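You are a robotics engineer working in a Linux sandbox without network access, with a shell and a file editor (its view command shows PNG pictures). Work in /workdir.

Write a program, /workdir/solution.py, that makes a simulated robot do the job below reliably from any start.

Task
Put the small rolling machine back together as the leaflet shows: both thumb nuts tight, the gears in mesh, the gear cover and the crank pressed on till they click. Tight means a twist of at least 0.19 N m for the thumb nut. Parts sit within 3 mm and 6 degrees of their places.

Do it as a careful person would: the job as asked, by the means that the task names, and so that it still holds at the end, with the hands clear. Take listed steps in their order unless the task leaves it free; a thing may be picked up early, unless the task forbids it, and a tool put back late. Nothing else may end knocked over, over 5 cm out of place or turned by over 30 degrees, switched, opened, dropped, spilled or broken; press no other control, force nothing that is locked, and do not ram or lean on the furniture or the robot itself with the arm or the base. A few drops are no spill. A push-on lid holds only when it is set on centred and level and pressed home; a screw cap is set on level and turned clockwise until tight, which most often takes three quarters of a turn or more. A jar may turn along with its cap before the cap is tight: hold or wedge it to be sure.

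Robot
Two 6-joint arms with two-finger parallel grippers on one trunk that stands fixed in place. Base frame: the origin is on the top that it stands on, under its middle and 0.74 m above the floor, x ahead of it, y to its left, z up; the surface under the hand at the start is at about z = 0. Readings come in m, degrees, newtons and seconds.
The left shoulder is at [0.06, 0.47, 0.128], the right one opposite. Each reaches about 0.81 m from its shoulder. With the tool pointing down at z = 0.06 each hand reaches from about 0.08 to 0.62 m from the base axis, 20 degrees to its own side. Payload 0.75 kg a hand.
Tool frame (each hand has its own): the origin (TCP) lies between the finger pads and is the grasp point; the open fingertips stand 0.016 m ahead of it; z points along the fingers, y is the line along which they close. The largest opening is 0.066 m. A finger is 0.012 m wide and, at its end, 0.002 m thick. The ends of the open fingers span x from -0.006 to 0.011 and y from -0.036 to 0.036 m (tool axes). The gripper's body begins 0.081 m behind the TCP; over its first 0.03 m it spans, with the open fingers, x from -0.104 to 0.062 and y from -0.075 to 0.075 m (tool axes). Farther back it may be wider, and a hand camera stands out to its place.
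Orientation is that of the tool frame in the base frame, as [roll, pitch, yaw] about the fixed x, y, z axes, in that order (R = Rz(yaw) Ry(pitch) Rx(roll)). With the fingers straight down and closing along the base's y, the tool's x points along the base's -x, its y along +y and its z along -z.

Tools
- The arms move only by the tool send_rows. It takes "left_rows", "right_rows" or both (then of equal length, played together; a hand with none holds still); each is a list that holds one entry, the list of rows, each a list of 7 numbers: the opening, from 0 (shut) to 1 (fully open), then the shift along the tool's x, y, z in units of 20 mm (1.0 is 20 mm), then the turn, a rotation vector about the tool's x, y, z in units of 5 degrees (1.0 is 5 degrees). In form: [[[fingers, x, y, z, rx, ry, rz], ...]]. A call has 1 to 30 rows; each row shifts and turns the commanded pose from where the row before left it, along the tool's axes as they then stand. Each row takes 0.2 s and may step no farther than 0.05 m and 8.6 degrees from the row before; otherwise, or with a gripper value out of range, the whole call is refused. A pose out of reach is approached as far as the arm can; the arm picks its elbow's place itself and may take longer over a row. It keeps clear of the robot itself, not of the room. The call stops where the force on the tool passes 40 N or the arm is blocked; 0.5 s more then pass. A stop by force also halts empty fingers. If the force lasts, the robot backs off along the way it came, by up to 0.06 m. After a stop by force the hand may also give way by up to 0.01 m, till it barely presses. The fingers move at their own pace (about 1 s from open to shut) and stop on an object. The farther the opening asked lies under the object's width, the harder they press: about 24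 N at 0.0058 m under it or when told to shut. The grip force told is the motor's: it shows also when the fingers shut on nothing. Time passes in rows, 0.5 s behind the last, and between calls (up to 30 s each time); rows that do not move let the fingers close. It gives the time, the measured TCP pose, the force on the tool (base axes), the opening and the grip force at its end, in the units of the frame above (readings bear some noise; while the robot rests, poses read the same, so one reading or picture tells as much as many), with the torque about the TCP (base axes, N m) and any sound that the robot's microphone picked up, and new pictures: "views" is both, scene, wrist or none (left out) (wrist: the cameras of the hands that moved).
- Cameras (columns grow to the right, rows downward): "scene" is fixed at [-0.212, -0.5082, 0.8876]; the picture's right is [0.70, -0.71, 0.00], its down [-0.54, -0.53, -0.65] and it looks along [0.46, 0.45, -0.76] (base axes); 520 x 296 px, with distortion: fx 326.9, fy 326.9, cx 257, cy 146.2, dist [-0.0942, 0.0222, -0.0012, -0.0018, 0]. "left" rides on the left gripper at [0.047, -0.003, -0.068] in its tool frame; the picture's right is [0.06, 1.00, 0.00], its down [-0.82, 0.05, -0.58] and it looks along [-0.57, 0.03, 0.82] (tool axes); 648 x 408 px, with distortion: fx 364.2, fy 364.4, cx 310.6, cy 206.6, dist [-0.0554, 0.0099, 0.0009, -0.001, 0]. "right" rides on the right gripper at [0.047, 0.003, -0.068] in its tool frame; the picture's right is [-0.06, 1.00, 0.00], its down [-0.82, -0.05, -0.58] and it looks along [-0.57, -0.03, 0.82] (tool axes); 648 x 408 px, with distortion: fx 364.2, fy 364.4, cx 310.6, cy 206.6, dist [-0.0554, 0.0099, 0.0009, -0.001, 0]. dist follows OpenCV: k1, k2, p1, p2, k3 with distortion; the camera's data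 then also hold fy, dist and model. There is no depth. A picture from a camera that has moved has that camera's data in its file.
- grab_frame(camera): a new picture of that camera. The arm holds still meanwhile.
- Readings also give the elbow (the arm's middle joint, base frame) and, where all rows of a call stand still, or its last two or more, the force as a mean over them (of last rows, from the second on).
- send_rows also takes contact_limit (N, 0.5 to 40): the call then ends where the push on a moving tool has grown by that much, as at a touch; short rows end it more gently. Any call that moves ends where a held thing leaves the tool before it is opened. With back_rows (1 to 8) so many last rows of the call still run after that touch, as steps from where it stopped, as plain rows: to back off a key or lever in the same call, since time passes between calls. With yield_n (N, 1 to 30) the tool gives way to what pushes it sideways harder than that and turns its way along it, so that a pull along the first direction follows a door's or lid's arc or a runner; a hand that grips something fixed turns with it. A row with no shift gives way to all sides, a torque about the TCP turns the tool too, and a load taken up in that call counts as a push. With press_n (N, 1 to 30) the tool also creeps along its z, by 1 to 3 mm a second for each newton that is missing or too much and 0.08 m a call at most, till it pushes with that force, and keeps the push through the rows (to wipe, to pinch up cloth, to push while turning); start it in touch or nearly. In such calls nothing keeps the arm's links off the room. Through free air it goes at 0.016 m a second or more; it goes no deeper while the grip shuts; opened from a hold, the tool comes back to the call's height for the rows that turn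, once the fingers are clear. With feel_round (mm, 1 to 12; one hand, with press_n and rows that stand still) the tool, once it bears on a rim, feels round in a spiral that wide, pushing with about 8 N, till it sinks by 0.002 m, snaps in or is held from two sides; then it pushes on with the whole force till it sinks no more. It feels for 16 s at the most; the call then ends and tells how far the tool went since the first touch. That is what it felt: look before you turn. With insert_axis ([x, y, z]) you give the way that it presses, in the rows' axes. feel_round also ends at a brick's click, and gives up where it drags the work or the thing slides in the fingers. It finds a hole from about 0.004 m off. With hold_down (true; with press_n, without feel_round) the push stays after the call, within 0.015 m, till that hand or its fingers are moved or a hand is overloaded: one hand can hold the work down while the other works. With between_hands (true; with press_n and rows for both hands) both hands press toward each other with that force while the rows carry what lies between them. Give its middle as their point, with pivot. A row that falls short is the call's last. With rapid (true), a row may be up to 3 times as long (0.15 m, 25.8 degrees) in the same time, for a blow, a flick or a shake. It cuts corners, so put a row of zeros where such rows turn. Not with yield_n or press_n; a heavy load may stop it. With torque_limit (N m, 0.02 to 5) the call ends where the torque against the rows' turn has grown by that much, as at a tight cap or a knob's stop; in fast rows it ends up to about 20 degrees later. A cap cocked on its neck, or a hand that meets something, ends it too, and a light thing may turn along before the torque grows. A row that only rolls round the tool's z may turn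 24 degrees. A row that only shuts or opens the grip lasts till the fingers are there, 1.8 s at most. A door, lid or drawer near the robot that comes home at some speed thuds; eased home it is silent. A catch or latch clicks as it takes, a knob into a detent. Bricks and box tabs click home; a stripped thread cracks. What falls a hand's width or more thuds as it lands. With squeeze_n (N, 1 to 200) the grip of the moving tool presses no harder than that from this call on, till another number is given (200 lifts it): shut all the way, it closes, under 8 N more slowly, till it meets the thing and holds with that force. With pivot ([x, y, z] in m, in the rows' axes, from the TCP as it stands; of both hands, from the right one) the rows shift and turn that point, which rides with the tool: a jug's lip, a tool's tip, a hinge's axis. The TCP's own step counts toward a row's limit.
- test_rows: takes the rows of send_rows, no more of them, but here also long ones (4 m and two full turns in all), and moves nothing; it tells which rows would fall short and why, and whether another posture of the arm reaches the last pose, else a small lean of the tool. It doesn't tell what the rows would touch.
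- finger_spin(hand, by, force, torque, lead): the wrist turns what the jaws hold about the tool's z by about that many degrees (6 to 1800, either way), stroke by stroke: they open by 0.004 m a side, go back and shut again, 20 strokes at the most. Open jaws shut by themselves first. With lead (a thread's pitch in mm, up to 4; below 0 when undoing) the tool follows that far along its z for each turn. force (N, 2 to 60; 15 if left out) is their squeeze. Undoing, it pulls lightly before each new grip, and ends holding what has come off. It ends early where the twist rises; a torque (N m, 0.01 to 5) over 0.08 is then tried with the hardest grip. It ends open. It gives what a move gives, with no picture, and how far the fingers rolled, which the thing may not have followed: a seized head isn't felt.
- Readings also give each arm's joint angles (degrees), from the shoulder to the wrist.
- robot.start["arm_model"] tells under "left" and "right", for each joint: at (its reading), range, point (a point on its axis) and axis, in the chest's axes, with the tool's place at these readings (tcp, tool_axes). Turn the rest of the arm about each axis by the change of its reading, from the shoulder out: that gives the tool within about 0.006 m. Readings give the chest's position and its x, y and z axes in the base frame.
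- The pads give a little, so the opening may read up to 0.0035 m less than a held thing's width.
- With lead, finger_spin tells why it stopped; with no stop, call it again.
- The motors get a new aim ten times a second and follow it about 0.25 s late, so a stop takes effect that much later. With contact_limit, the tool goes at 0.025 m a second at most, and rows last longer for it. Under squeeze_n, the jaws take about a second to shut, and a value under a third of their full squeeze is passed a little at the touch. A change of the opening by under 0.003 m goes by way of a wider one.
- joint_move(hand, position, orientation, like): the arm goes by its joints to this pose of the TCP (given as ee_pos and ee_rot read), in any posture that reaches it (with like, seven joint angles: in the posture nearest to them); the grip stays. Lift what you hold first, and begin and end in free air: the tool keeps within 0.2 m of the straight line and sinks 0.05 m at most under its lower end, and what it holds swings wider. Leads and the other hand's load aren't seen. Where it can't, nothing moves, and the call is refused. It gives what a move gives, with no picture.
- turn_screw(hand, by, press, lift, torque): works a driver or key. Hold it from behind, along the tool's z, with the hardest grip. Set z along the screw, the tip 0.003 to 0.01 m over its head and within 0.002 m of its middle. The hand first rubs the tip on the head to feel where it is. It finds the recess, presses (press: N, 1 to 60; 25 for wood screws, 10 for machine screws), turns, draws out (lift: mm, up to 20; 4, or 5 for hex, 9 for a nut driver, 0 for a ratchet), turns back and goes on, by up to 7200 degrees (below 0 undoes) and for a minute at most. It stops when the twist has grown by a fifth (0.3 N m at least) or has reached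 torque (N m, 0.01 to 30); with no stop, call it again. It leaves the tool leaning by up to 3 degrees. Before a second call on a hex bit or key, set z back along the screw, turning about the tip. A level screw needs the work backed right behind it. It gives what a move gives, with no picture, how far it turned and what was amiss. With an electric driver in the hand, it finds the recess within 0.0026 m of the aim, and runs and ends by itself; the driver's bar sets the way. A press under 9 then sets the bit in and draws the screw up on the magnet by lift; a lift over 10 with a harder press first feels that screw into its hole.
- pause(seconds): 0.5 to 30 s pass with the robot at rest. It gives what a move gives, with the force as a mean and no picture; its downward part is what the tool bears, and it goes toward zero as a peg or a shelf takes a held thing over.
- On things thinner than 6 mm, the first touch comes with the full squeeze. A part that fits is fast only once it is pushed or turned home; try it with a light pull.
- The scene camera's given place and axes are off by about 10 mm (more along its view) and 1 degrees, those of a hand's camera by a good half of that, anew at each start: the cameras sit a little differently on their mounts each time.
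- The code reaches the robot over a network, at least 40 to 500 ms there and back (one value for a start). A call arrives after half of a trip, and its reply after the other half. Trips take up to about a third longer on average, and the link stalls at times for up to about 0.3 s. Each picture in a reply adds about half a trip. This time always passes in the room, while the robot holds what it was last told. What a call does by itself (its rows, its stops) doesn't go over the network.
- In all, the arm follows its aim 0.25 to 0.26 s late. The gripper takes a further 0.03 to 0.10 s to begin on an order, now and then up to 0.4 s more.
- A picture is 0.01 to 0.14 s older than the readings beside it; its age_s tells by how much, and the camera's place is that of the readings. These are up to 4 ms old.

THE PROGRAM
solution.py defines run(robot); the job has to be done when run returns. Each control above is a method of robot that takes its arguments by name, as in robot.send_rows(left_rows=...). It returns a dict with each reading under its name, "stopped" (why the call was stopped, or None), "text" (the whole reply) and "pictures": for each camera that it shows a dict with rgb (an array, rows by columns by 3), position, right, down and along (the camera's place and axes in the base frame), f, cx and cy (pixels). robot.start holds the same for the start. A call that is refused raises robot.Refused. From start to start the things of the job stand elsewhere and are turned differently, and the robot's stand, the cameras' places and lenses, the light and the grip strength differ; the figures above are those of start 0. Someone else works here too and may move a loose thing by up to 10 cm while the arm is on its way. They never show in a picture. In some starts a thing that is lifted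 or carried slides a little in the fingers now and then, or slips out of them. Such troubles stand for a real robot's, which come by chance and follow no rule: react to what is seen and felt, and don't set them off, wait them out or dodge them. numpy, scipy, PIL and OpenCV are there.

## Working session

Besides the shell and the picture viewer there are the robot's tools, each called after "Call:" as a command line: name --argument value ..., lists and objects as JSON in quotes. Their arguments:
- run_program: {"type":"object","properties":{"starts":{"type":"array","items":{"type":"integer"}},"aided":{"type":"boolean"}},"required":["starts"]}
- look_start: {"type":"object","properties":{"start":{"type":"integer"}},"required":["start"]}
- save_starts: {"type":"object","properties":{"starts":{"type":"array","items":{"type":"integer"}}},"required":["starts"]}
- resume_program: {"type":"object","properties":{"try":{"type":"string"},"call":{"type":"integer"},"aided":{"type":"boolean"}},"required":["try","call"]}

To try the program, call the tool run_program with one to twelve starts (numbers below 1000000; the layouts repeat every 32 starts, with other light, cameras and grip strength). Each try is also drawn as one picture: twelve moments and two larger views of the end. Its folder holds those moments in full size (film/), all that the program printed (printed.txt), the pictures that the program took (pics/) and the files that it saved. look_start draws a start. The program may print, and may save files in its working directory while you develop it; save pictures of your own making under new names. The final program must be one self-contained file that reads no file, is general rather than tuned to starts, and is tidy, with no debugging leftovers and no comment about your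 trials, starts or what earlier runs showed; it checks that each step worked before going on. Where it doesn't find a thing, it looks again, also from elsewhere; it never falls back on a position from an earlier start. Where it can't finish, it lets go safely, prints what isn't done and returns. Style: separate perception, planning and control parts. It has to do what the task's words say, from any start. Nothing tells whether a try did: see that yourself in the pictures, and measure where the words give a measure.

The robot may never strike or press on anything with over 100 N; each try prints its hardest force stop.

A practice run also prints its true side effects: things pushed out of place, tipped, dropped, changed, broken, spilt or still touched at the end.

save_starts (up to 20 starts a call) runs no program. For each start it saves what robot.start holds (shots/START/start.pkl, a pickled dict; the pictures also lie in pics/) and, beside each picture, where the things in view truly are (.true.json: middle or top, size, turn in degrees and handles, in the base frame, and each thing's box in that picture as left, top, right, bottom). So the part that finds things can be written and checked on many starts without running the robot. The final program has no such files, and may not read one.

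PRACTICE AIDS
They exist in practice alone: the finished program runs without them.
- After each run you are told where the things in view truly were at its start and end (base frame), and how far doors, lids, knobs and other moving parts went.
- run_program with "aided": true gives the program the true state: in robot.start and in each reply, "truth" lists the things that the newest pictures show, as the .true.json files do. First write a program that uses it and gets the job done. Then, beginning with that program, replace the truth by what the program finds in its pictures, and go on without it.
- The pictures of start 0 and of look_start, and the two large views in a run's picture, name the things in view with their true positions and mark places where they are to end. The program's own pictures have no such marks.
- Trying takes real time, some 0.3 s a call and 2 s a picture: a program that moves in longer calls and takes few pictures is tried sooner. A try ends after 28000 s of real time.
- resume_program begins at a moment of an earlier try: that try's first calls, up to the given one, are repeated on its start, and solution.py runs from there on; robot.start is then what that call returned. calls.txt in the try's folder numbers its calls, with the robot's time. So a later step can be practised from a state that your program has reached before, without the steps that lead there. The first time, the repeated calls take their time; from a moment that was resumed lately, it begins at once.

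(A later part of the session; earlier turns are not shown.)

```bash
cd /workdir; cat src/m_job.py; sed -n 1,313p src/l_fit.py
```

```text
# ---------------------------------------------------------------------------
# Control: the steps of the leaflet
# ---------------------------------------------------------------------------

class Job:
    def __init__(self, robot):
        self.crew = Crew(robot)
        self.bench, self.fetcher = self.crew.bench, Fetcher(self.crew)
        self.done, self.gear_turn = 0, 0.0

    def run(self):
        Survey(self.crew).run()
        self.assemble()

    def assemble(self):
        for step in STEPS[self.done:]:
            keep(self, "step %d %s" % (self.done, step.shape.name))  #dev
            self.do(step)
            self.done += 1
            self.bench.machine.shape = machine_shape(self.done)
            if step.shape is WIPER:
                self.straighten(step)
        keep(self, "step 15 wipers")  #dev
        for step in STEPS:
            if step.shape is WIPER:
                self.straighten(step)

    def goal(self, step):
        return step.berth(self.bench.machine, self.yaw_for(step))

    def yaw_for(self, step):
        """A part's turn in the machine; the second gear's teeth go between those of the first."""
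        return TOOTH / 2 - self.gear_turn if step.shape is GEAR and step.x < 0 else 0.0

    def do(self, step):
        part = self.seat(step)
        if step.shape is NUT:
            NutDriver(self.crew, step, part).run()
        self.bench.parts.remove(part)

    def seat(self, step):
        """Set a part in until it is seen to sit in its place; gives the part."""
        self.fetcher, setbacks = Fetcher(self.crew), 0
        for _ in range(8):
            try:
                self.put_back()
                part = self.set_in(step)
                if part:
                    return part
            except Dropped as drop:
                say("DROPPED", step.shape.name, drop.part.middle / MM)  #dev
                self.fetcher.find_again(step.shape, drop.part.middle)
            except Trouble:
                say("NOTE setback", short_trace())  #dev
                setbacks += 1
                if setbacks == 3:
                    raise
        raise Trouble("the %s does not sit in its place" % step.shape.name)

    def set_in(self, step):
        """Fetch a part, set it into the machine and let go of it; gives the part if it then sits there."""
        twins = [self.goal(later) for later in STEPS[self.done + 1:] if later.shape is step.shape]
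        arm = self.fetcher.fetch(step.shape, self.goal(step), twins[0] if twins else None)
        for scatter in (1, 1.5, 2):
            try:
                Fitting(self.crew, arm, step, self.yaw_for(step), scatter).run()
            except Trouble:
                say("NOTE", short_trace())  #dev
                continue
            except Dropped as drop:
                return self.after_slip(arm, step, drop)
            part = arm.let_go()
            self.leave(arm, step, part)
            return part if self.sits(step, part) else None
        return None

    def leave(self, arm, step, part):
        """Enter a part where it was left in the machine, and lift the open fingers off it."""
        self.bench.parts.append(part)
        arm.move(shift(z=max(clearing(part, arm.tool), step.rise if step.rise < 0.06 else 0)) @ arm.tool)

    def after_slip(self, arm, step, drop):
        """A part that slips out over its place may land in it, or hang on its way there; gives it if it sits."""
        part, machine = drop.part, self.bench.machine
        if norm((part.pose - machine.pose @ step.place())[:2, 3]) < 0.02:
            arm.set_fingers(arm.pinch.width * MM + RELEASE)
            self.leave(arm, step, part)
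            yaw = yaw_of(inv(machine.pose) @ part.pose)
            off = self.measure(step, yaw, lambda _: False, step.gates, least=2)
            say("NOTE landed" if off is not None else "NOTE gone", off is not None and six(off))  #dev
            if off is not None:
                part.pose = machine.pose @ step.place(yaw) @ off
                return part if off[2, 3] < 3.5 * MM and self.sits(step, part) else None
            self.bench.parts.remove(part)
        raise drop

    def measure(self, step, yaw, is_right, gates=(), least=1):
        """How a part stands off its place, from looks across the machine; None if too few of them show it there.

        One look will do if it shows the part right; else the middle one of three counts.
        """
        crew, machine, arm, offs = self.crew, self.bench.machine, self.crew.active, []
        arm.set_fingers(FULL_OPENING)
        across = wrap(yaw_of(machine.pose) + np.pi / 2 - yaw_to(arm.chain.shoulder - machine.middle), np.pi)
        for bearing in across + np.array([0, np.pi, 0.7, -0.7]):
            middle = Thing(step.shape, machine.pose @ step.place(yaw)).middle
            picture = crew.look(arm, middle, 0.24 if is_tall(step.shape) else 0.18, bearing, 0.7)
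            if picture and see_machine(self.bench, picture, []):
                off = see_fitted(picture, Thing(machine_shape(self.done, step), machine.pose), step, yaw, gates)
                offs += [] if off is None else [untwist(off)]
                if len(offs) == 3 or len(offs) == 1 and is_right(twist(offs[0])):
                    break
        return twist(np.median(offs, 0)) if len(offs) >= least else None

    def sits(self, step, part):
        """Look whether a part sits in its place, and note where it is."""
        shape, machine = step.shape, self.bench.machine
        yaw, fast = yaw_of(inv(machine.pose) @ part.pose), self.crew.active.latched or not step.clicks

        def is_home(off):
            turned = shape is CRANK and abs(yaw + yaw_of(off)) > 4 * DEG
            return off[2, 3] < (2.5 if shape is PLATE else 3.5) * MM and norm(off[:2, 3]) < 3.5 * MM \
                and lean_of(off) < 7 * DEG and not turned

        off = self.measure(step, yaw, is_home)
        if off is None:
            return not self.lies_about(part) and fast
        part.pose = machine.pose @ step.place(yaw) @ off
        if shape is GEAR and step.x > 0:
            self.gear_turn = yaw + yaw_of(off)
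        return fast and is_home(off)

    def lies_about(self, part):
        """Whether a part that was felt to go home but is not seen there lies on the table; it is then entered there."""
        try:
            part.pose = self.crew.look_for(part.shape, [part.middle], self.bench.things(part), most=6).pose
        except Trouble:
            return False
        return True

    def straighten(self, step):
        """A wiper can stay leaning outward in its slot; it is then pushed upright."""
        def stands(off):
            return np.sign(step.x) * apply(off, WIPER.bounds.mean(0))[0] < 2 * MM

        for _ in range(4):
            off = self.measure(step, 0.0, stands)
            if off is None or stands(off):
                return
            nudge_wiper(self.crew, step)
        raise Trouble("a wiper does not stay upright")

    def put_back(self):
        """Set down what a hand still holds."""
        for arm in self.crew.arms:
            if arm.load:
                self.fetcher.put_down(arm, self.fetcher.source)

    def stand_clear(self):
        self.put_back()
        if self.crew.active:
            self.crew.park(self.crew.active)


def run(robot):
    job = Job(robot)
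    for stage in (job.run, job.stand_clear):
        try:
            stage()
        except Exception as trouble:
            left = [step.shape.name for step in STEPS[job.done:]]
            print("Stopped: %s. Not fitted: %s." % (trouble, ", ".join(left) or "nothing"))


# ---------------------------------------------------------------------------
# Control: setting a part into the machine
# ---------------------------------------------------------------------------

def machine_spread(machine, across, up, lean, turn):
    return spread_about([0, 0, machine.shape.points[:, 2].mean()], across, across, up, lean, lean, turn)


def see_machine(bench, picture, hiding, least=30):
    """Correct the machine's pose by a picture; tells whether it shows the machine there."""
    machine, others = bench.machine, hiding + bench.near(bench.machine)
    middle = machine.shape.points.mean(0)
    level = upright([*apply(machine.pose, middle)[:2], middle[2]], yaw_of(machine.pose)) @ pose(p=-middle)
    fit = track(picture, machine.shape, level, machine_spread(machine, 1, 0.7, 0.2, 0.4),
                machine_spread(machine, 5, 1, 0.3, 3), others)
    if fit.support > 0.55 and fit.count > least:
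        machine.pose = fit.pose
        return True
    return False


def see_fitted(picture, machine, step, yaw, gates):
    """How a part stands off its place, as a pose in the place's frame; None if the picture does not show it.

    It is also looked for on these gates, at which it may hang askew.
    """
    place, shape = machine.pose @ step.place(yaw), step.shape
    guesses = [(place @ pose(rot(lean * DEG * Y)), 1) for lean in ((-4, -2, 0, 2, 4) if shape is WIPER else (0,))]
    guesses += [(place @ shift(z=(gate - step.rest) * MM), 5) for gate in gates]
    fit = max((locate(picture, shape, guess, rest_spread(shape, guess, 0.8, 4, lean), [machine])
               for guess, lean in guesses), key=lambda fit: fit.evidence)
    say("CHECK", shape.name, "%.2f" % fit.support, six(inv(place) @ fit.pose), fit.count)  #dev
    return inv(place) @ fit.pose if fit.support > 0.5 and fit.count > 15 else None


class Fitting:
    """Takes the part that an arm holds down through the gates of its step; heights are in mm."""

    TRIALS = [(r * np.cos(a), r * np.sin(a), turn) for r, a, turn in
              zip(np.sqrt(np.linspace(-0.6, 7, 40).clip(0)), np.arange(40) * 2.4, itertools.cycle((0, 0, 1, -1, 0)))]

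    def __init__(self, crew, arm, step, yaw, scatter):
        self.crew, self.bench, self.arm, self.step, self.yaw = crew, crew.bench, arm, step, yaw
        self.scatter, self.top, self.fall, arm.latched = scatter, step.rest + step.rise / MM, 0, False

    def tool_at(self, height, x=0, y=0, turn=0):
        shape, tool = self.step.shape, inv(self.arm.load.pose)
        aside = self.scatter * np.array([x, y, 0]) * MM
        if is_tall(shape):
            # A tall part can swing about the line along which the fingers close, but not along it.
            aside = 1.6 * aside - 0.9 * (aside @ tool[:3, 1]) * tool[:3, 1]
        turn *= self.scatter * {GEAR: 4, PLATE: 0.3}.get(shape, 1) * DEG
        place = upright(np.array([self.step.x, 0, height]) * MM, self.yaw + turn)
        return self.bench.machine.pose @ place @ pose(p=aside) @ tool

    @property
    def height(self):
        return apply(inv(self.bench.machine.pose), self.arm.held.pose[:3, 3])[2] / MM

    def tell(self, *words):  #dev
        say("  ", *words, six(inv(self.bench.machine.pose @ upright((self.step.x * MM, 0, 0), self.yaw)) @ self.arm.held.pose), self.arm.force)  #dev

    def run(self):
        """Set the part in; where that fails, it is lifted out of the machine again."""
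        self.inspect()
        try:
            for gate, floor in zip(self.step.gates, self.step.gates[1:] + (self.step.rest,)):
                self.pass_gate(gate, floor)
            if self.fall > MM:
                self.descend(self.step.rest + self.fall / MM)
            else:
                self.press_home()
        except Trouble:
            self.lift_out()
            raise

    def lift_out(self):
        self.arm.move(shift(z=max(self.top - self.height, 0) * MM) @ self.arm.tool, pace=0.006, free=False)

    def see(self):
        picture = self.arm.picture()
        self.arm.see_load(picture, [self.bench.machine])
        return see_machine(self.bench, picture, [self.arm.held])

    def inspect(self):
        """Measure part and machine in one picture from a lookout, and hover over the place."""
        crew, arm, step, machine = self.crew, self.arm, self.step, self.bench.machine
        berth = step.berth(machine, self.yaw)
        options = place_options(crew.space(arm, hand=hand_on(arm.pinch)), step.shape, inv(arm.load.pose), berth)
        self.fall = (options[0][1] - berth.pose)[2, 3] if options else berth.falls[-1]
        if options:
            self.yaw = yaw_of(inv(machine.pose) @ options[0][1])
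        elif not is_tall(step.shape):
            raise Trouble("the %s cannot be set in as it is held" % step.shape.name)
        lookouts = plan_inspection(crew.space(arm), arm.preview, machine, machine_spread(machine, 4, 1, 0.3, 1.5),
                                   np.array([step.x, 0, step.gates[-1]]) * MM, self.tool_at(self.top))
        for lookout, rise in itertools.islice(lookouts, 4):
            if crew.gets_to(arm, lookout) and self.see():
                arm.move(shift(z=rise) @ self.tool_at(self.top))
                break
        else:
            before = machine.pose
            crew.find_machine()
            if norm((machine.pose - before)[:3, 3]) > 0.01:
                raise Trouble("the machine has moved")
            crew.go(arm, arm.joints_for(shift(z=0.02) @ self.tool_at(self.top)))
        arm.move(self.tool_at(self.top))

    def look_again(self, gate, n):
        """Before a new try at a gate: the part may have given way in the fingers."""
        tall = is_tall(self.step.shape)
        if gate == self.step.gates[0] and (n % (4 if tall else 8) == 0 or tall and n % 2 == 0 and self.arm.bears):
            self.lift_out()
            self.inspect()
        elif not tall:
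            self.hover(gate + 3, (0, 0, 0), False, 0)
            self.see()

    def hover(self, height, trial, free, tries):
        """Hold the part at a height over its place; tells whether it got down there."""
        T = self.tool_at(height, *trial)
        self.descend(height + 12)
        self.arm.move(T, pace=0.005, free=False)
        if self.height > height + 3.5 and self.arm.bears:
            self.tell("NOTE blocked")  #dev
            self.arm.move(self.tool_at(self.height + 4), free=False)
            return False
        self.arm.settle(T, 0.6 * MM, 1.5 * MM, point=self.arm.load.pose[:3, 3], tries=tries, free=free)
        return True

    def descend(self, height):
        """Go down a stretch on which nothing should be in the way."""
        while self.height > height + 4:
            goal = max(height, self.height - 20)
            self.arm.move(self.tool_at(goal), pace=0.006, free=False)
            if self.height > goal + 7:
                raise Trouble("the %s is stuck on its way down" % self.step.shape.name)
            if goal == height:
                break

    def pass_gate(self, gate, floor):
        """Peck lightly at a gate, a little to all sides if need be, until the part goes through."""
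        free, blocked = gate == self.step.gates[0], 0
        for n, trial in enumerate(self.TRIALS):
            if n:
                self.look_again(gate, n)
            if not self.hover(gate + 3, trial, free, 6 if free else 2):
                blocked += 1
            elif self.sinks(gate, floor, trial):
                return
            if blocked == 6:
                break
        raise Trouble("the %s does not go in" % self.step.shape.name)

    def sinks(self, gate, floor, trial):
        """Lower the part by stages into a gate that has free way down to a floor; tells whether it follows."""
        self.tell("hover")  #dev
        stages = [(gate - 3.5, gate - 1.2), (gate - 6.5, max(gate - 3, floor + 2.3))]
        if gate - floor > (10.5 if floor == self.step.rest else 14):
            stages += [(gate - 9, gate - 4.8), (gate - 11.5, gate - 7)]
        for n, (aim, height) in enumerate(stages):
            self.arm.move(self.tool_at(aim, *trial), pace=0.003, free=False)
            self.tell(*(("on",) if n else ("PECK", gate)))  #dev
            if self.height > height and (n or self.arm.force[2] > 3):
                return False
        return True

    def press_home(self):
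        arm, step = self.arm, self.step
        self.descend(step.rest + 8)
        for depth in (3, 6, 9, 13, 17, 22):
            arm.move(self.tool_at(step.rest - depth), pace=0.003, free=False)
            self.tell("seat", depth)  #dev
            if arm.latched if step.clicks else self.height < step.rest + 2 or depth > 6:
                break
        else:
            raise Trouble("the %s does not click home" % step.shape.name)
        if not step.clicks and self.height > step.rest + 6:
            raise Trouble("the %s does not go down to its place" % step.shape.name)
        # A light pull undoes the click, so such a part is let go while it is still pressed.
        arm.move(shift(z=-2 * MM) @ arm.tool if step.clicks else self.tool_at(self.height + 0.5), free=False)


class NutDriver:
    """Turns a nut down its thread, stroke by stroke, and tightens it."""

    OPENING, RISE, SEATED, TIGHT = 0.031, 0.03, 0.15, 0.22
    FREE_RUN = 5.75 * 360 * DEG

    def __init__(self, crew, step, nut):
        self.crew, self.bench, self.step, self.nut = crew, crew.bench, step, nut
        self.arm, self.grips, self.turned = None, None, 0

    def run(self):
        for _ in range(3):
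            self.move_in()
            try:
                tight = self.drive()
            except Trouble:
                say("NOTE", short_trace())  #dev
                tight = False
            if not self.look_from_above():
                self.crew.find_machine()
                self.centre()
            if tight:
                return
        raise Trouble("the thumb nut does not get tight")

    def move_in(self):
        """Choose the arm and its stroke, and bring the open fingers over the nut."""
        crew, nut = self.crew, self.nut
        plans = [(*plan_stroke(crew.space(arm, nut, hand=hand_shape(24, 7)), nut.pose), arm) for arm in crew.arms]
        _, self.grips, self.arm = min(plans, key=lambda plan: plan[0])
        say("stroke plans", ["%.1f" % plan[0] for plan in plans], self.grips and (len(self.grips), 180 - lean_of(self.grips[0]) / DEG))  #dev
        if self.grips is None:
            raise Trouble("no arm can turn the thumb nut")
        self.arm.set_fingers(self.OPENING + 5 * MM)
        crew.go(self.arm, self.arm.joints_for(shift(z=self.RISE) @ nut.pose @ self.grips[0]))

    def drive(self):
        """Long strokes while the nut runs free, then slow ones; tells whether their twist twice got high enough."""
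        slow = [upright((0, 0, 0), -2.5 * DEG * k) @ self.grips[0] @ shift(-2.5 * MM) for k in range(20)]
        stops, stopped = [], False
        while len(stops) < 30:
            room = int((self.FREE_RUN - self.turned) / STROKE_STEP)
            if room > 2 and not stopped:
                stopped = self.stroke(self.grips[:room + 1], torque_limit=self.SEATED)
            else:
                stopped = self.stroke(slow, torque_limit=self.TIGHT)
                stops.append(stopped)
            if sum(stops[-6:]) == 2:
                # A stop twists back a little, so the last stroke runs on until the fingers slip.
                self.stroke(slow)
                return True
        return False

    def centre(self):
        place = self.bench.machine.pose @ self.step.place()
        self.nut.pose = pose(self.nut.pose[:3, :3], [*place[:2, 3], self.nut.pose[2, 3]])

    def see(self, picture):
        """Correct the poses of machine and nut by a picture; tells whether it shows the machine where it was."""
        nut = self.nut
        if not see_machine(self.bench, picture, [nut], least=10):
            return False
        self.centre()
        tight, wide = (rest_spread(NUT, nut.pose, across, 1, 0.1) for across in (1.5, 4))
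        fit = track(picture, NUT, nut.pose, tight, wide, [self.bench.machine])
        if fit.support > 0.5:
            place = np.r_[fit.pose[:2, 3], np.clip(fit.pose[2, 3], PLATE_TOP * MM, (PLATE_TOP + THREAD) * MM)]
            nut.pose = pose(nut.pose[:3, :3], place)
            say("   nut at", fit.pose[:3, 3] / MM)  #dev
        return True

    def look_from_above(self):
        """Lift the open fingers off the nut and measure anew, as the twist may have turned the machine."""
        arm = self.arm
        arm.set_fingers(self.OPENING + 5 * MM)
        arm.move(shift(z=self.RISE + (self.nut.pose @ self.grips[0] - arm.tool)[2, 3]) @ arm.tool)
        return self.see(arm.picture())

    def take_hold(self, grip):
        """Shut the fingers on the nut; where it is not right between them, they come down on it anew."""
        arm = self.arm
        for attempt in range(4):
            if attempt or not self.see(arm.picture()) or norm((self.nut.pose @ grip - arm.tool)[:3, 3]) > 6 * MM:
                say("NOTE anew" if attempt or norm((self.nut.pose @ grip - arm.tool)[:3, 3]) < 0.02 else "anew", attempt, (self.nut.pose @ grip - arm.tool)[:3, 3] / MM)  #dev
                if not self.look_from_above():
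                    break
                arm.move(shift(z=self.RISE / 2) @ self.nut.pose @ grip)
                arm.move(self.nut.pose @ grip)
                self.see(arm.picture())
            arm.settle(self.nut.pose @ grip, 0.8 * MM, 1.0 * MM, 2 * DEG, PAD * Z, 4)
            arm.set_fingers(0)
            if abs(arm.opening - PINCHES[NUT][0].width * MM) < 3.5 * MM:
                return
        raise Trouble("the fingers do not find the thumb nut")

    def stroke(self, grips, **limit):
        """Grip the nut, turn through these grips and go back open; tells whether the twist rose to the limit."""
        arm = self.arm
        self.take_hold(grips[0])
        joints, before = [arm.joints_for(self.nut.pose @ grip) for grip in grips], arm.tool
        stopped = arm.follow(joints[1:], free=False, **limit) or ""
        angle = (10 * DEG - yaw_of(arm.tool @ inv(before))) % (2 * np.pi) - 10 * DEG
        self.turned += angle
        say("  stroke %.0f" % (angle / DEG), limit, stopped[:50], arm.torque, arm.force, arm.opening)  #dev
        arm.set_fingers(self.OPENING)
        arm.follow(joints[np.argmin([travel(q, arm.q) for q in joints])::-1])
        return "torque" in stopped


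def nudge_wiper(crew, step):
    """Push a wiper that leans outward in its slot upright with the shut fingertips."""
    machine, side = crew.bench.machine, np.sign(step.x)
    plans = [(*plan_nudge(crew.space(arm, hand=hand_shape(0)), machine.pose, side), arm) for arm in crew.arms]
    _, poses, arm = min(plans, key=lambda plan: plan[0])
    if poses is None:
        raise Trouble("no arm can reach the wiper that leans")
    arm.set_fingers(0)
    crew.go(arm, arm.joints_for(poses[0]))
    before = machine.pose
    see_machine(crew.bench, arm.picture(), [])
    outside, beside, pushed = (machine.pose @ inv(before) @ T for T in poses)
    near = blend(beside, outside, 0.25)
    arm.move(near)
    arm.settle(near, 0.7 * MM, 2 * MM, DEG)
    for T in (beside, pushed, pushed, beside):
        arm.move(T, pace=0.002)
        say("NOTE nudge" if T is pushed else "  nudge", arm.side, apply(inv(machine.pose) @ arm.tool, [4 * MM, 0, 16 * MM]) / MM, arm.force)  #dev
    arm.move(outside)
```

Call:
run_program --starts '[1,4,13,0,15,27,30]' --aided true

```text
start 1: the program ran to its end; ended at 2202 s after 1130 calls; force stops 0; side effects: none; picture: runs/061_start1/film.png
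truly, at the start (base frame, m): end housing middle [0.266, 0.06, 0.078], turned -100.0 degrees; long roller middle [0.276, 0.415, 0.093], turned -71.0 degrees; short roller middle [0.296, 0.358, 0.085], turned -71.0 degrees; side plate middle [0.318, -0.108, 0.015], turned -107.0 degrees; blue wiper middle [0.21, 0.392, 0.066], turned -71.0 degrees; spacer tube middle [0.315, 0.301, 0.075], turned -71.0 degrees; nylon bush middle [0.217, -0.067, 0.007], turned 115.0 degrees; brass gear middle [0.324, 0.184, 0.005], turned -103.0 degrees; blue wiper middle [0.229, 0.336, 0.066], turned -71.0 degrees; spacer tube middle [0.249, 0.279, 0.075], turned -71.0 degrees; nylon bush middle [0.156, 0.069, 0.007], turned -66.0 degrees; brass gear middle [0.405, 0.031, 0.005], turned 25.0 degrees; thumb nut middle [0.254, -0.319, 0.009], turned -103.0 degrees; thumb nut middle [0.274, 0.181, 0.009], turned 83.0 degrees; gear cover middle [0.312, -0.245, 0.013], turned -74.0 degrees; crank middle [0.401, 0.221, 0.018], turned 95.0 degrees
truly, at the end (base frame, m): end housing middle [0.261, 0.062, 0.078], turned -103.0 degrees; long roller middle [0.258, 0.049, 0.099], turned -132.0 degrees; short roller middle [0.263, 0.075, 0.091], turned -149.0 degrees; side plate middle [0.261, 0.062, 0.139], turned -103.0 degrees; blue wiper middle [0.268, 0.094, 0.074], turned -103.0 degrees; spacer tube middle [0.248, 0.01, 0.081], turned -137.0 degrees; blue wiper middle [0.253, 0.031, 0.074], turned -104.0 degrees; spacer tube middle [0.273, 0.115, 0.081], turned -102.0 degrees; thumb nut middle [0.248, 0.01, 0.15], turned -166.0 degrees; thumb nut middle [0.273, 0.115, 0.15], turned -67.0 degrees; gear cover middle [0.261, 0.062, 0.156], turned -105.0 degrees; crank middle [0.401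, 0.221, 0.018], turned 95.0 degrees; clear barrel middle [0.29, -0.51, 0.056], turned -90.0 degrees; knurled head middle [0.28, -0.43, 0.011], turned -90.0 degrees; pine parts block middle [0.26, 0.349, 0.02], turned -71.0 degrees; extruder leaflet middle [0.564, -0.65, 0.133], turned -90.0 degrees

start 4: the program ran to its end; ended at 2100 s after 1043 calls; force stops 0; side effects: none; picture: runs/061_start4/film.png
truly, at the start (base frame, m): end housing middle [0.235, 0.121, 0.078], turned 15.0 degrees; long roller middle [0.411, 0.357, 0.093], turned -97.0 degrees; short roller middle [0.403, 0.297, 0.085], turned -97.0 degrees; side plate middle [0.367, -0.053, 0.015], turned -90.0 degrees; blue wiper middle [0.341, 0.366, 0.066], turned -97.0 degrees; spacer tube middle [0.395, 0.238, 0.075], turned -97.0 degrees; blue wiper middle [0.334, 0.306, 0.066], turned -97.0 degrees; spacer tube middle [0.326, 0.247, 0.075], turned -97.0 degrees; brass gear middle [0.236, -0.02, 0.005], turned -22.0 degrees; thumb nut middle [0.123, -0.302, 0.009], turned -95.0 degrees; thumb nut middle [0.417, -0.278, 0.009], turned 151.0 degrees; gear cover middle [0.272, -0.104, 0.013], turned 145.0 degrees; crank middle [0.395, 0.078, 0.018], turned 45.0 degrees; pine rest middle [0.367, -0.053, 0.006], turned -90.0 degrees; rolling machine leaflet middle [0.567, 0.108, 0.133], turned -91.0 degrees; pine parts block middle [0.368, 0.302, 0.02], turned -97.0 degrees
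truly, at the end (base frame, m): end housing middle [0.231, 0.132, 0.078], turned 16.0 degrees; long roller middle [0.244, 0.136, 0.099], turned -90.0 degrees; short roller middle [0.218, 0.129, 0.091], turned -61.0 degrees; side plate middle [0.231, 0.132, 0.139], turned -164.0 degrees; blue wiper middle [0.261, 0.141, 0.074], turned 16.0 degrees; spacer tube middle [0.283, 0.147, 0.081], turned -50.0 degrees; blue wiper middle [0.2, 0.124, 0.074], turned -164.0 degrees; spacer tube middle [0.179, 0.118, 0.081], turned -27.0 degrees; thumb nut middle [0.283, 0.147, 0.15], turned 98.0 degrees; thumb nut middle [0.179, 0.117, 0.15], turned 163.0 degrees; gear cover middle [0.231, 0.132, 0.155], turned -164.0 degrees; crank middle [0.275, 0.145, 0.187], turned 17.0 degrees; clear barrel middle [0.29, -0.51, 0.056], turned -90.0 degrees; knurled head middle [0.28, -0.43, 0.011], turned -90.0 degrees; teal end cap middle [0.27, -0.365, 0.008], turned 90.0 degrees; white piston middle [0.19, -0.39, 0.008], turned -90.0 degrees

start 13: the program ran to its end; ended at 1616 s after 935 calls; force stops 0; side effects: none; picture: runs/061_start13/film.png
truly, at the start (base frame, m): end housing middle [0.312, 0.095, 0.078], turned 80.0 degrees; long roller middle [0.342, 0.385, 0.093], turned -72.0 degrees; short roller middle [0.36, 0.328, 0.085], turned -72.0 degrees; side plate middle [0.399, -0.061, 0.015], turned -88.0 degrees; blue wiper middle [0.275, 0.363, 0.066], turned -72.0 degrees; spacer tube middle [0.379, 0.271, 0.075], turned -72.0 degrees; nylon bush middle [0.447, -0.234, 0.007], turned -174.0 degrees; brass gear middle [0.226, 0.16, 0.005], turned -43.0 degrees; blue wiper middle [0.294, 0.306, 0.066], turned -72.0 degrees; spacer tube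 middle [0.313, 0.249, 0.075], turned -72.0 degrees; nylon bush middle [0.389, 0.084, 0.007], turned -80.0 degrees; brass gear middle [0.139, 0.076, 0.005], turned 92.0 degrees; thumb nut middle [0.221, -0.041, 0.009], turned -130.0 degrees; thumb nut middle [0.439, -0.155, 0.009], turned -178.0 degrees; gear cover middle [0.221, -0.27, 0.013], turned 170.0 degrees; crank middle [0.208, 0.056, 0.018], turned -103.0 degrees
truly, at the end (base frame, m): end housing middle [0.305, 0.097, 0.078], turned 76.0 degrees; long roller middle [0.308, 0.11, 0.099], turned -153.0 degrees; short roller middle [0.302, 0.085, 0.091], turned -149.0 degrees; side plate middle [0.305, 0.097, 0.139], turned 76.0 degrees; blue wiper middle [0.313, 0.129, 0.074], turned 76.0 degrees; spacer tube middle [0.318, 0.15, 0.081], turned -147.0 degrees; blue wiper middle [0.297, 0.067, 0.074], turned -104.0 degrees; spacer tube middle [0.291, 0.045, 0.081], turned -136.0 degrees; thumb nut middle [0.318, 0.15, 0.15], turned -151.0 degrees; thumb nut middle [0.291, 0.045, 0.15], turned 151.0 degrees; gear cover middle [0.305, 0.097, 0.155], turned 76.0 degrees; crank middle [0.316, 0.141, 0.187], turned 76.0 degrees; clear barrel middle [0.29, -0.51, 0.056], turned -90.0 degrees; knurled head middle [0.28, -0.43, 0.011], turned -90.0 degrees; teal end cap middle [0.27, -0.365, 0.008], turned 90.0 degrees; pine parts block middle [0.325, 0.319, 0.02], turned -72.0 degrees

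start 0: the program ran to its end; ended at 872 s after 470 calls; force stops 0; side effects: none; picture: runs/061_start0/film.png
truly, at the start (base frame, m): end housing middle [0.145, 0.175, 0.078], turned 84.0 degrees; long roller middle [0.32, 0.36, 0.093], turned -96.0 degrees; short roller middle [0.314, 0.301, 0.085], turned -96.0 degrees; side plate middle [0.29, -0.109, 0.015], turned -80.0 degrees; blue wiper middle [0.25, 0.367, 0.066], turned -96.0 degrees; spacer tube middle [0.308, 0.241, 0.075], turned -96.0 degrees; nylon bush middle [0.212, 0.051, 0.007], turned -7.0 degrees; brass gear middle [0.234, 0.14, 0.005], turned -57.0 degrees; blue wiper middle [0.244, 0.307, 0.066], turned -96.0 degrees; spacer tube middle [0.238, 0.248, 0.075], turned -96.0 degrees; nylon bush middle [0.132, -0.183, 0.007], turned 45.0 degrees; brass gear middle [0.404, 0.074, 0.005], turned 48.0 degrees; thumb nut middle [0.283, 0.043, 0.009], turned -78.0 degrees; thumb nut middle [0.364, 0.006, 0.009], turned -44.0 degrees; gear cover middle [0.096, -0.286, 0.013], turned -27.0 degrees; crank middle [0.407, 0.241, 0.018], turned -120.0 degrees
truly, at the end (base frame, m): end housing middle [0.145, 0.175, 0.078], turned 84.0 degrees; long roller middle [0.147, 0.188, 0.099], turned -142.0 degrees; short roller middle [0.143, 0.163, 0.091], turned -157.0 degrees; side plate middle [0.145, 0.176, 0.139], turned -96.0 degrees; blue wiper middle [0.148, 0.208, 0.074], turned -96.0 degrees; spacer tube middle [0.151, 0.229, 0.081], turned -122.0 degrees; nylon bush middle [0.147, 0.188, 0.143], turned -14.0 degrees; brass gear middle [0.234, 0.14, 0.005], turned -57.0 degrees; blue wiper middle [0.142, 0.143, 0.074], turned -95.0 degrees; spacer tube middle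 [0.14, 0.122, 0.081], turned -121.0 degrees; nylon bush middle [0.143, 0.163, 0.143], turned -42.0 degrees; brass gear middle [0.404, 0.074, 0.005], turned 48.0 degrees; thumb nut middle [0.283, 0.043, 0.009], turned -78.0 degrees; thumb nut middle [0.364, 0.006, 0.009], turned -44.0 degrees; gear cover middle [0.096, -0.286, 0.013], turned -27.0 degrees; crank middle [0.407, 0.241, 0.018], turned -120.0 degrees

start 15: the program ran to its end; ended at 851 s after 479 calls; force stops 0; side effects: none; picture: runs/061_start15/film.png
truly, at the start (base frame, m): end housing middle [0.111, 0.175, 0.078], turned -152.0 degrees; long roller middle [0.381, 0.298, 0.093], turned -87.0 degrees; short roller middle [0.384, 0.238, 0.085], turned -87.0 degrees; side plate middle [0.302, -0.094, 0.015], turned -85.0 degrees; blue wiper middle [0.311, 0.295, 0.066], turned -87.0 degrees; spacer tube middle [0.387, 0.178, 0.075], turned -87.0 degrees; nylon bush middle [0.285, 0.099, 0.007], turned -2.0 degrees; brass gear middle [0.125, -0.1, 0.005], turned 8.0 degrees; blue wiper middle [0.314, 0.235, 0.066], turned -87.0 degrees; spacer tube middle [0.317, 0.175, 0.075], turned -87.0 degrees; nylon bush middle [0.058, -0.103, 0.007], turned 118.0 degrees; brass gear middle [0.385, 0.021, 0.005], turned -26.0 degrees; thumb nut middle [0.086, -0.206, 0.009], turned -40.0 degrees; thumb nut middle [0.22, 0.143, 0.009], turned 79.0 degrees; gear cover middle [0.294, -0.287, 0.013], turned -17.0 degrees; crank middle [0.238, 0.386, 0.018], turned 40.0 degrees
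truly, at the end (base frame, m): end housing middle [0.111, 0.175, 0.078], turned -152.0 degrees; long roller middle [0.099, 0.168, 0.099], turned 162.0 degrees; short roller middle [0.123, 0.181, 0.091], turned 118.0 degrees; side plate middle [0.111, 0.175, 0.139], turned 28.0 degrees; blue wiper middle [0.083, 0.159, 0.074], turned -150.0 degrees; spacer tube middle [0.063, 0.149, 0.081], turned 164.0 degrees; nylon bush middle [0.099, 0.168, 0.143], turned -79.0 degrees; brass gear middle [0.125, -0.1, 0.005], turned 8.0 degrees; blue wiper middle [0.139, 0.19, 0.074], turned 27.0 degrees; spacer tube middle [0.158, 0.201, 0.081], turned 169.0 degrees; nylon bush middle [0.123, 0.181, 0.143], turned -2.0 degrees; brass gear middle [0.385, 0.021, 0.005], turned -26.0 degrees; thumb nut middle [0.086, -0.206, 0.009], turned -40.0 degrees; thumb nut middle [0.22, 0.143, 0.009], turned 79.0 degrees; gear cover middle [0.294, -0.287, 0.013], turned -17.0 degrees; clear barrel middle [0.29, -0.51, 0.056], turned -90.0 degrees

start 27: the program ran to its end; ended at 794 s after 444 calls; force stops 0; side effects: none; picture: runs/061_start27/film.png
truly, at the start (base frame, m): end housing middle [0.121, 0.18, 0.078], turned 166.0 degrees; long roller middle [0.352, 0.344, 0.093], turned -61.0 degrees; short roller middle [0.381, 0.291, 0.085], turned -61.0 degrees; side plate middle [0.435, -0.019, 0.015], turned -83.0 degrees; blue wiper middle [0.291, 0.31, 0.066], turned -61.0 degrees; spacer tube middle [0.41, 0.238, 0.075], turned -61.0 degrees; nylon bush middle [0.382, 0.114, 0.007], turned 69.0 degrees; brass gear middle [0.332, -0.048, 0.005], turned -28.0 degrees; blue wiper middle [0.319, 0.258, 0.066], turned -61.0 degrees; spacer tube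 middle [0.348, 0.205, 0.075], turned -61.0 degrees; nylon bush middle [0.361, -0.111, 0.007], turned -145.0 degrees; brass gear middle [0.076, -0.182, 0.005], turned 46.0 degrees; thumb nut middle [0.454, -0.151, 0.009], turned 147.0 degrees; thumb nut middle [0.272, 0.017, 0.009], turned -67.0 degrees; gear cover middle [0.341, -0.218, 0.013], turned -48.0 degrees; crank middle [0.456, 0.096, 0.018], turned -161.0 degrees
truly, at the end (base frame, m): end housing middle [0.121, 0.18, 0.078], turned 166.0 degrees; long roller middle [0.109, 0.183, 0.099], turned -89.0 degrees; short roller middle [0.133, 0.177, 0.091], turned -43.0 degrees; side plate middle [0.12, 0.18, 0.139], turned 166.0 degrees; blue wiper middle [0.09, 0.188, 0.074], turned 166.0 degrees; spacer tube middle [0.068, 0.193, 0.081], turned -67.0 degrees; nylon bush middle [0.108, 0.183, 0.143], turned 110.0 degrees; brass gear middle [0.332, -0.048, 0.005], turned -28.0 degrees; blue wiper middle [0.152, 0.172, 0.074], turned -14.0 degrees; spacer tube middle [0.174, 0.167, 0.081], turned -71.0 degrees; nylon bush middle [0.133, 0.177, 0.143], turned 76.0 degrees; brass gear middle [0.076, -0.182, 0.005], turned 46.0 degrees; thumb nut middle [0.454, -0.151, 0.009], turned 147.0 degrees; thumb nut middle [0.272, 0.017, 0.009], turned -67.0 degrees; gear cover middle [0.341, -0.218, 0.013], turned -48.0 degrees; crank middle [0.456, 0.096, 0.018], turned -161.0 degrees

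start 30: the program ran to its end; ended at 353 s after 167 calls; force stops 0; side effects: none; picture: runs/061_start30/film.png
truly, at the start (base frame, m): end housing middle [0.122, 0.146, 0.078], turned 6.0 degrees; long roller middle [0.251, 0.412, 0.093], turned -97.0 degrees; short roller middle [0.244, 0.352, 0.085], turned -97.0 degrees; side plate middle [0.313, -0.024, 0.015], turned -77.0 degrees; blue wiper middle [0.182, 0.42, 0.066], turned -97.0 degrees; spacer tube middle [0.237, 0.293, 0.075], turned -97.0 degrees; brass gear middle [0.31, 0.143, 0.005], turned 10.0 degrees; blue wiper middle [0.175, 0.36, 0.066], turned -97.0 degrees; spacer tube middle [0.168, 0.301, 0.075], turned -97.0 degrees; nylon bush middle [0.143, -0.079, 0.007], turned -110.0 degrees; brass gear middle [0.071, -0.196, 0.005], turned -179.0 degrees; thumb nut middle [0.183, -0.228, 0.009], turned 27.0 degrees; thumb nut middle [0.094, -0.009, 0.009], turned 68.0 degrees; gear cover middle [0.187, 0.019, 0.013], turned -111.0 degrees; crank middle [0.25, 0.516, 0.018], turned -89.0 degrees; extruder leaflet middle [0.514, -0.6, 0.133], turned -90.0 degrees
truly, at the end (base frame, m): end housing middle [0.122, 0.146, 0.078], turned 6.0 degrees; long roller middle [0.135, 0.148, 0.099], turned -99.0 degrees; short roller middle [0.109, 0.145, 0.091], turned -39.0 degrees; side plate middle [0.313, -0.024, 0.015], turned -77.0 degrees; blue wiper middle [0.182, 0.42, 0.066], turned -97.0 degrees; spacer tube middle [0.237, 0.293, 0.075], turned -97.0 degrees; nylon bush middle [0.259, 0.196, 0.007], turned 111.0 degrees; brass gear middle [0.31, 0.143, 0.005], turned 10.0 degrees; blue wiper middle [0.16, 0.1, 0.03], turned 4.0 degrees; spacer tube middle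 [0.167, 0.301, 0.075], turned -97.0 degrees; nylon bush middle [0.143, -0.079, 0.007], turned -110.0 degrees; brass gear middle [0.071, -0.196, 0.005], turned -179.0 degrees; thumb nut middle [0.183, -0.228, 0.009], turned 27.0 degrees; thumb nut middle [0.094, -0.009, 0.009], turned 68.0 degrees; gear cover middle [0.187, 0.019, 0.013], turned -111.0 degrees; crank middle [0.25, 0.516, 0.018], turned -89.0 degrees
```

```bash
cd /workdir; python tools/sm.py 061 | cut -c1-260 | head -150
```

```text
061_start0 |0 L <slip25>@99 chk(0.84,1.8) chk(0.70,2.3) <landed>@109 |1 L <slip23>@135 chk(0.74,2.2) chk(0.64,2.1) <landed>@145 chk(0.79,1.5) |2 L-6 <slip26>@174 chk(0.82,12.7) chk(0.87,2.2) <landed>@184 |3 L5 <slip23>@213 <landed>@223 <nudge>@241x2 |4 L6 #thu
061_start1 |0 L |1 L-3 |2 L15 chk(0.67,-2.7) <nudge>@176x2 |3 L-16 p26:5 chk(0.97,1.9) chk(0.98,1.7) |4 L-6 |5 L |6 R-12 <slip156>@377 <landed>@387 |7 L-11 <slip181>@413 <landed>@423 |8 L9 L6 |9 R <slip154>@501 chk(0.88,-1.8) <landed>@511 chk(0.89,-2.1) s10 <a
061_start13 |0 L |1 L |2 L12 |3 L6 |4 L |5 L |6 L15 <slip163>@317 <landed>@329 |7 L15 p142:3 |8 R put0 L12 <slip159>@430 <landed>@440 |9 L <slip158>@467 chk(0.82,-1.6) chk(0.87,-1.9) <landed>@477 chk(0.81,-1.7) s10 <anew>@567 s2 |10 R-9 <slip158>@616 <landed>@
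061_start15 |0 L <slip29>@87 chk(0.82,4.5) <landed>@97 |1 L <slip23>@122 <landed>@132 |2 L12 p26:2 <slip19>@166 chk(0.95,2.2) <landed>@176 chk(0.97,2.2) <nudge>@192x2 |3 L6 <slip22>@219 chk(0.95,2.0) chk(0.89,7.1) <landed>@229 chk(0.99,-2.2) <nudge>@249x2 |4 L
061_start27 |0 L1 <slip30>@83 chk(0.81,-1.8) <landed>@93 |1 L-1 <slip23>@122 chk(0.76,3.1) <landed>@132 chk(0.75,1.5) |2 L12 <slip22>@158 chk(0.75,-1.9) chk(0.88,-4.3) chk(0.91,-1.7) <landed>@168 chk(0.75,-1.8) chk(0.75,-1.7) |3 L6 <slip29>@198 chk(0.63,-2.5) 
061_start30 |0 L <slip29>@86 chk(0.86,-1.6) <landed>@96 |1 L1 <slip24>@118 <landed>@128 |2 L15 <slip33>@148 chk(0.34,-1.1) chk(0.47,-10.7) chk(0.44,11.4) chk(0.38,3.3) <gone>@160 DROPPED@160 => failed at 2 ValueError('operands could not be broadcast together w
061_start4 |0 L |1 L |2 L12 chk(0.71,-1.8) |3 L6 chk(0.85,-2.6) chk(0.85,-2.0) <nudge>@218x2 chk(0.83,-3.4) |4 L chk(0.92,-1.7) |5 L |6 L9 <slip145>@354 <landed>@364 |7 L12 <slip175>@388 <landed>@398 |8 L12 <slip165>@425 <landed>@435 |9 R6 put0 L #stop@471 DRO
```

```bash
cd /workdir; python tools/sm.py 061 | fold -w 240; grep -n "RESULT\|CLEAR" runs/061_start*/printed.txt | cut -c1-700
```

```text
061_start0 |0 L <slip25>@99 chk(0.84,1.8) chk(0.70,2.3) <landed>@109 |1 L <slip23>@135 chk(0.74,2.2) chk(0.64,2.1) <landed>@145 chk(0.79,1.5) |2 L-6 <slip26>@174 chk(0.82,12.7) chk(0.87,2.2) <landed>@184 |3 L5 <slip23>@213 <landed>@223 <nud
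ge>@241x2 |4 L6 #thud@275 <slip135>@276 chk(0.35,1.8) <landed>@288 |5 L #thud@321 <slip129>@322 chk(0.80,1.9) <landed>@332 |6 L-12 <slip185>@359 <landed>@369 |7 L12 <slip159>@401 <landed>@411 |8 R put0 L12 |9 => enough 470 clock 872 wall 91
5 cpu 97 MB 440
061_start1 |0 L |1 L-3 |2 L15 chk(0.67,-2.7) <nudge>@176x2 |3 L-16 p26:5 chk(0.97,1.9) chk(0.98,1.7) |4 L-6 |5 L |6 R-12 <slip156>@377 <landed>@387 |7 L-11 <slip181>@413 <landed>@423 |8 L9 L6 |9 R <slip154>@501 chk(0.88,-1.8) <landed>@511 c
hk(0.89,-2.1) s10 <anew>@606 s2 |10 L15 <slip153>@650 chk(0.81,-2.2) chk(0.79,-1.8) chk(0.87,-2.1) <landed>@660 chk(0.79,-2.6) s10 <anew>@750 s2 |11 L-6 <slip187>@794 chk(0.82,28.6) chk(0.79,28.6) chk(0.79,28.8) <landed>@804 L11 |12 MISSING
@854 ex0.97 FOUND@865 L-9 <slip165>@887 <landed>@897 |13 R-12 <slip168>@922 <SB a pose is out of reach joints_for<move>@923 MISSING@948 ex0.00 <SB the gear cover is lost look_for<find_again>@1039 ex0.00 <SB the gear cover is lost look_for<f
ind_again>@1129 => failed at 13 Trouble('the gear cover is lost') @ look_for:2296 < find_again:2686 < fetch:2486 < set_in:3065 < seat:3049 < do:3038 < do:3287 < assemble:3020 < run:3015 < run:3296 1130 clock 2202 wall 2885 cpu 254 MB 425
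061_start13 |0 L |1 L |2 L12 |3 L6 |4 L |5 L |6 L15 <slip163>@317 <landed>@329 |7 L15 p142:3 |8 R put0 L12 <slip159>@430 <landed>@440 |9 L <slip158>@467 chk(0.82,-1.6) chk(0.87,-1.9) <landed>@477 chk(0.81,-1.7) s10 <anew>@567 s2 |10 R-9 <sl
ip158>@616 <landed>@626 s13 |11 L |12 L9 |13 R6 put0 L12 <slip162>@855 chk(0.90,2.0) <landed>@865 L |14 L14 chk(0.73,1.5) |15 chk(0.67,-1.5) => done 935 clock 1616 wall 2242 cpu 111 MB 429
061_start15 |0 L <slip29>@87 chk(0.82,4.5) <landed>@97 |1 L <slip23>@122 <landed>@132 |2 L12 p26:2 <slip19>@166 chk(0.95,2.2) <landed>@176 chk(0.97,2.2) <nudge>@192x2 |3 L6 <slip22>@219 chk(0.95,2.0) chk(0.89,7.1) <landed>@229 chk(0.99,-2.2
) <nudge>@249x2 |4 L |5 L #thud@323 <slip136>@324 chk(0.77,2.3) <landed>@335 |6 L-9 L9 <slip153>@386 <landed>@396 |7 L12 <slip144>@427 <landed>@437 chk(0.00,0.0) |8 L9 |9 => enough 479 clock 851 wall 899 cpu 82 MB 400
061_start27 |0 L1 <slip30>@83 chk(0.81,-1.8) <landed>@93 |1 L-1 <slip23>@122 chk(0.76,3.1) <landed>@132 chk(0.75,1.5) |2 L12 <slip22>@158 chk(0.75,-1.9) chk(0.88,-4.3) chk(0.91,-1.7) <landed>@168 chk(0.75,-1.8) chk(0.75,-1.7) |3 L6 <slip29>
@198 chk(0.63,-2.5) <landed>@208 |4 L1 #thud@240 <slip133>@241 chk(1.00,-2.0) chk(0.80,1.6) chk(0.84,-1.6) <landed>@251 chk(0.99,-2.0) |5 L1 <slip159>@275 chk(0.42,1.5) <landed>@287 |6 L15 <slip172>@318 <landed>@328 |7 L12 <slip177>@352 <la
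nded>@362 |8 MISSING@379 ex0.94 FOUND@390 R6 put0 L12 <slip174>@430 <landed>@440 |9 => enough 444 clock 794 wall 864 cpu 118 MB 413
061_start30 |0 L <slip29>@86 chk(0.86,-1.6) <landed>@96 |1 L1 <slip24>@118 <landed>@128 |2 L15 <slip33>@148 chk(0.34,-1.1) chk(0.47,-10.7) chk(0.44,11.4) chk(0.38,3.3) <gone>@160 DROPPED@160 => failed at 2 ValueError('operands could not be 
broadcast together with shapes (4,1) (161,161) (4,1) ') @ standing:1242 < identify:1295 < examine:2257 < look_for:2288 < find_again:2686 < seat:3054 < do: 167 clock 353 wall 359 cpu 39 MB 399
061_start4 |0 L |1 L |2 L12 chk(0.71,-1.8) |3 L6 chk(0.85,-2.6) chk(0.85,-2.0) <nudge>@218x2 chk(0.83,-3.4) |4 L chk(0.92,-1.7) |5 L |6 L9 <slip145>@354 <landed>@364 |7 L12 <slip175>@388 <landed>@398 |8 L12 <slip165>@425 <landed>@435 |9 R6 
put0 L #stop@471 DROPPED@471 ex0.91 FOUND@485 L24 chk(0.86,-2.5) s11 <anew>@620 s3 |10 R-18 <slip160>@666 chk(0.84,-2.5) chk(0.84,-2.2) chk(0.87,-1.9) <landed>@676 chk(0.85,-2.4) s11 <anew>@786 s2 |11 L <slip175>@833 <landed>@843 |12 R-6 pu
t0 L-12 <slip174>@890 chk(0.86,14.2) chk(0.76,13.4) chk(0.63,11.2) <landed>@900 L17 |13 L-12 |14 L <slip173>@992 chk(0.67,5.3) chk(0.68,3.2) <landed>@1002 L5 |15 => done 1043 clock 2100 wall 2719 cpu 131 MB 431
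```

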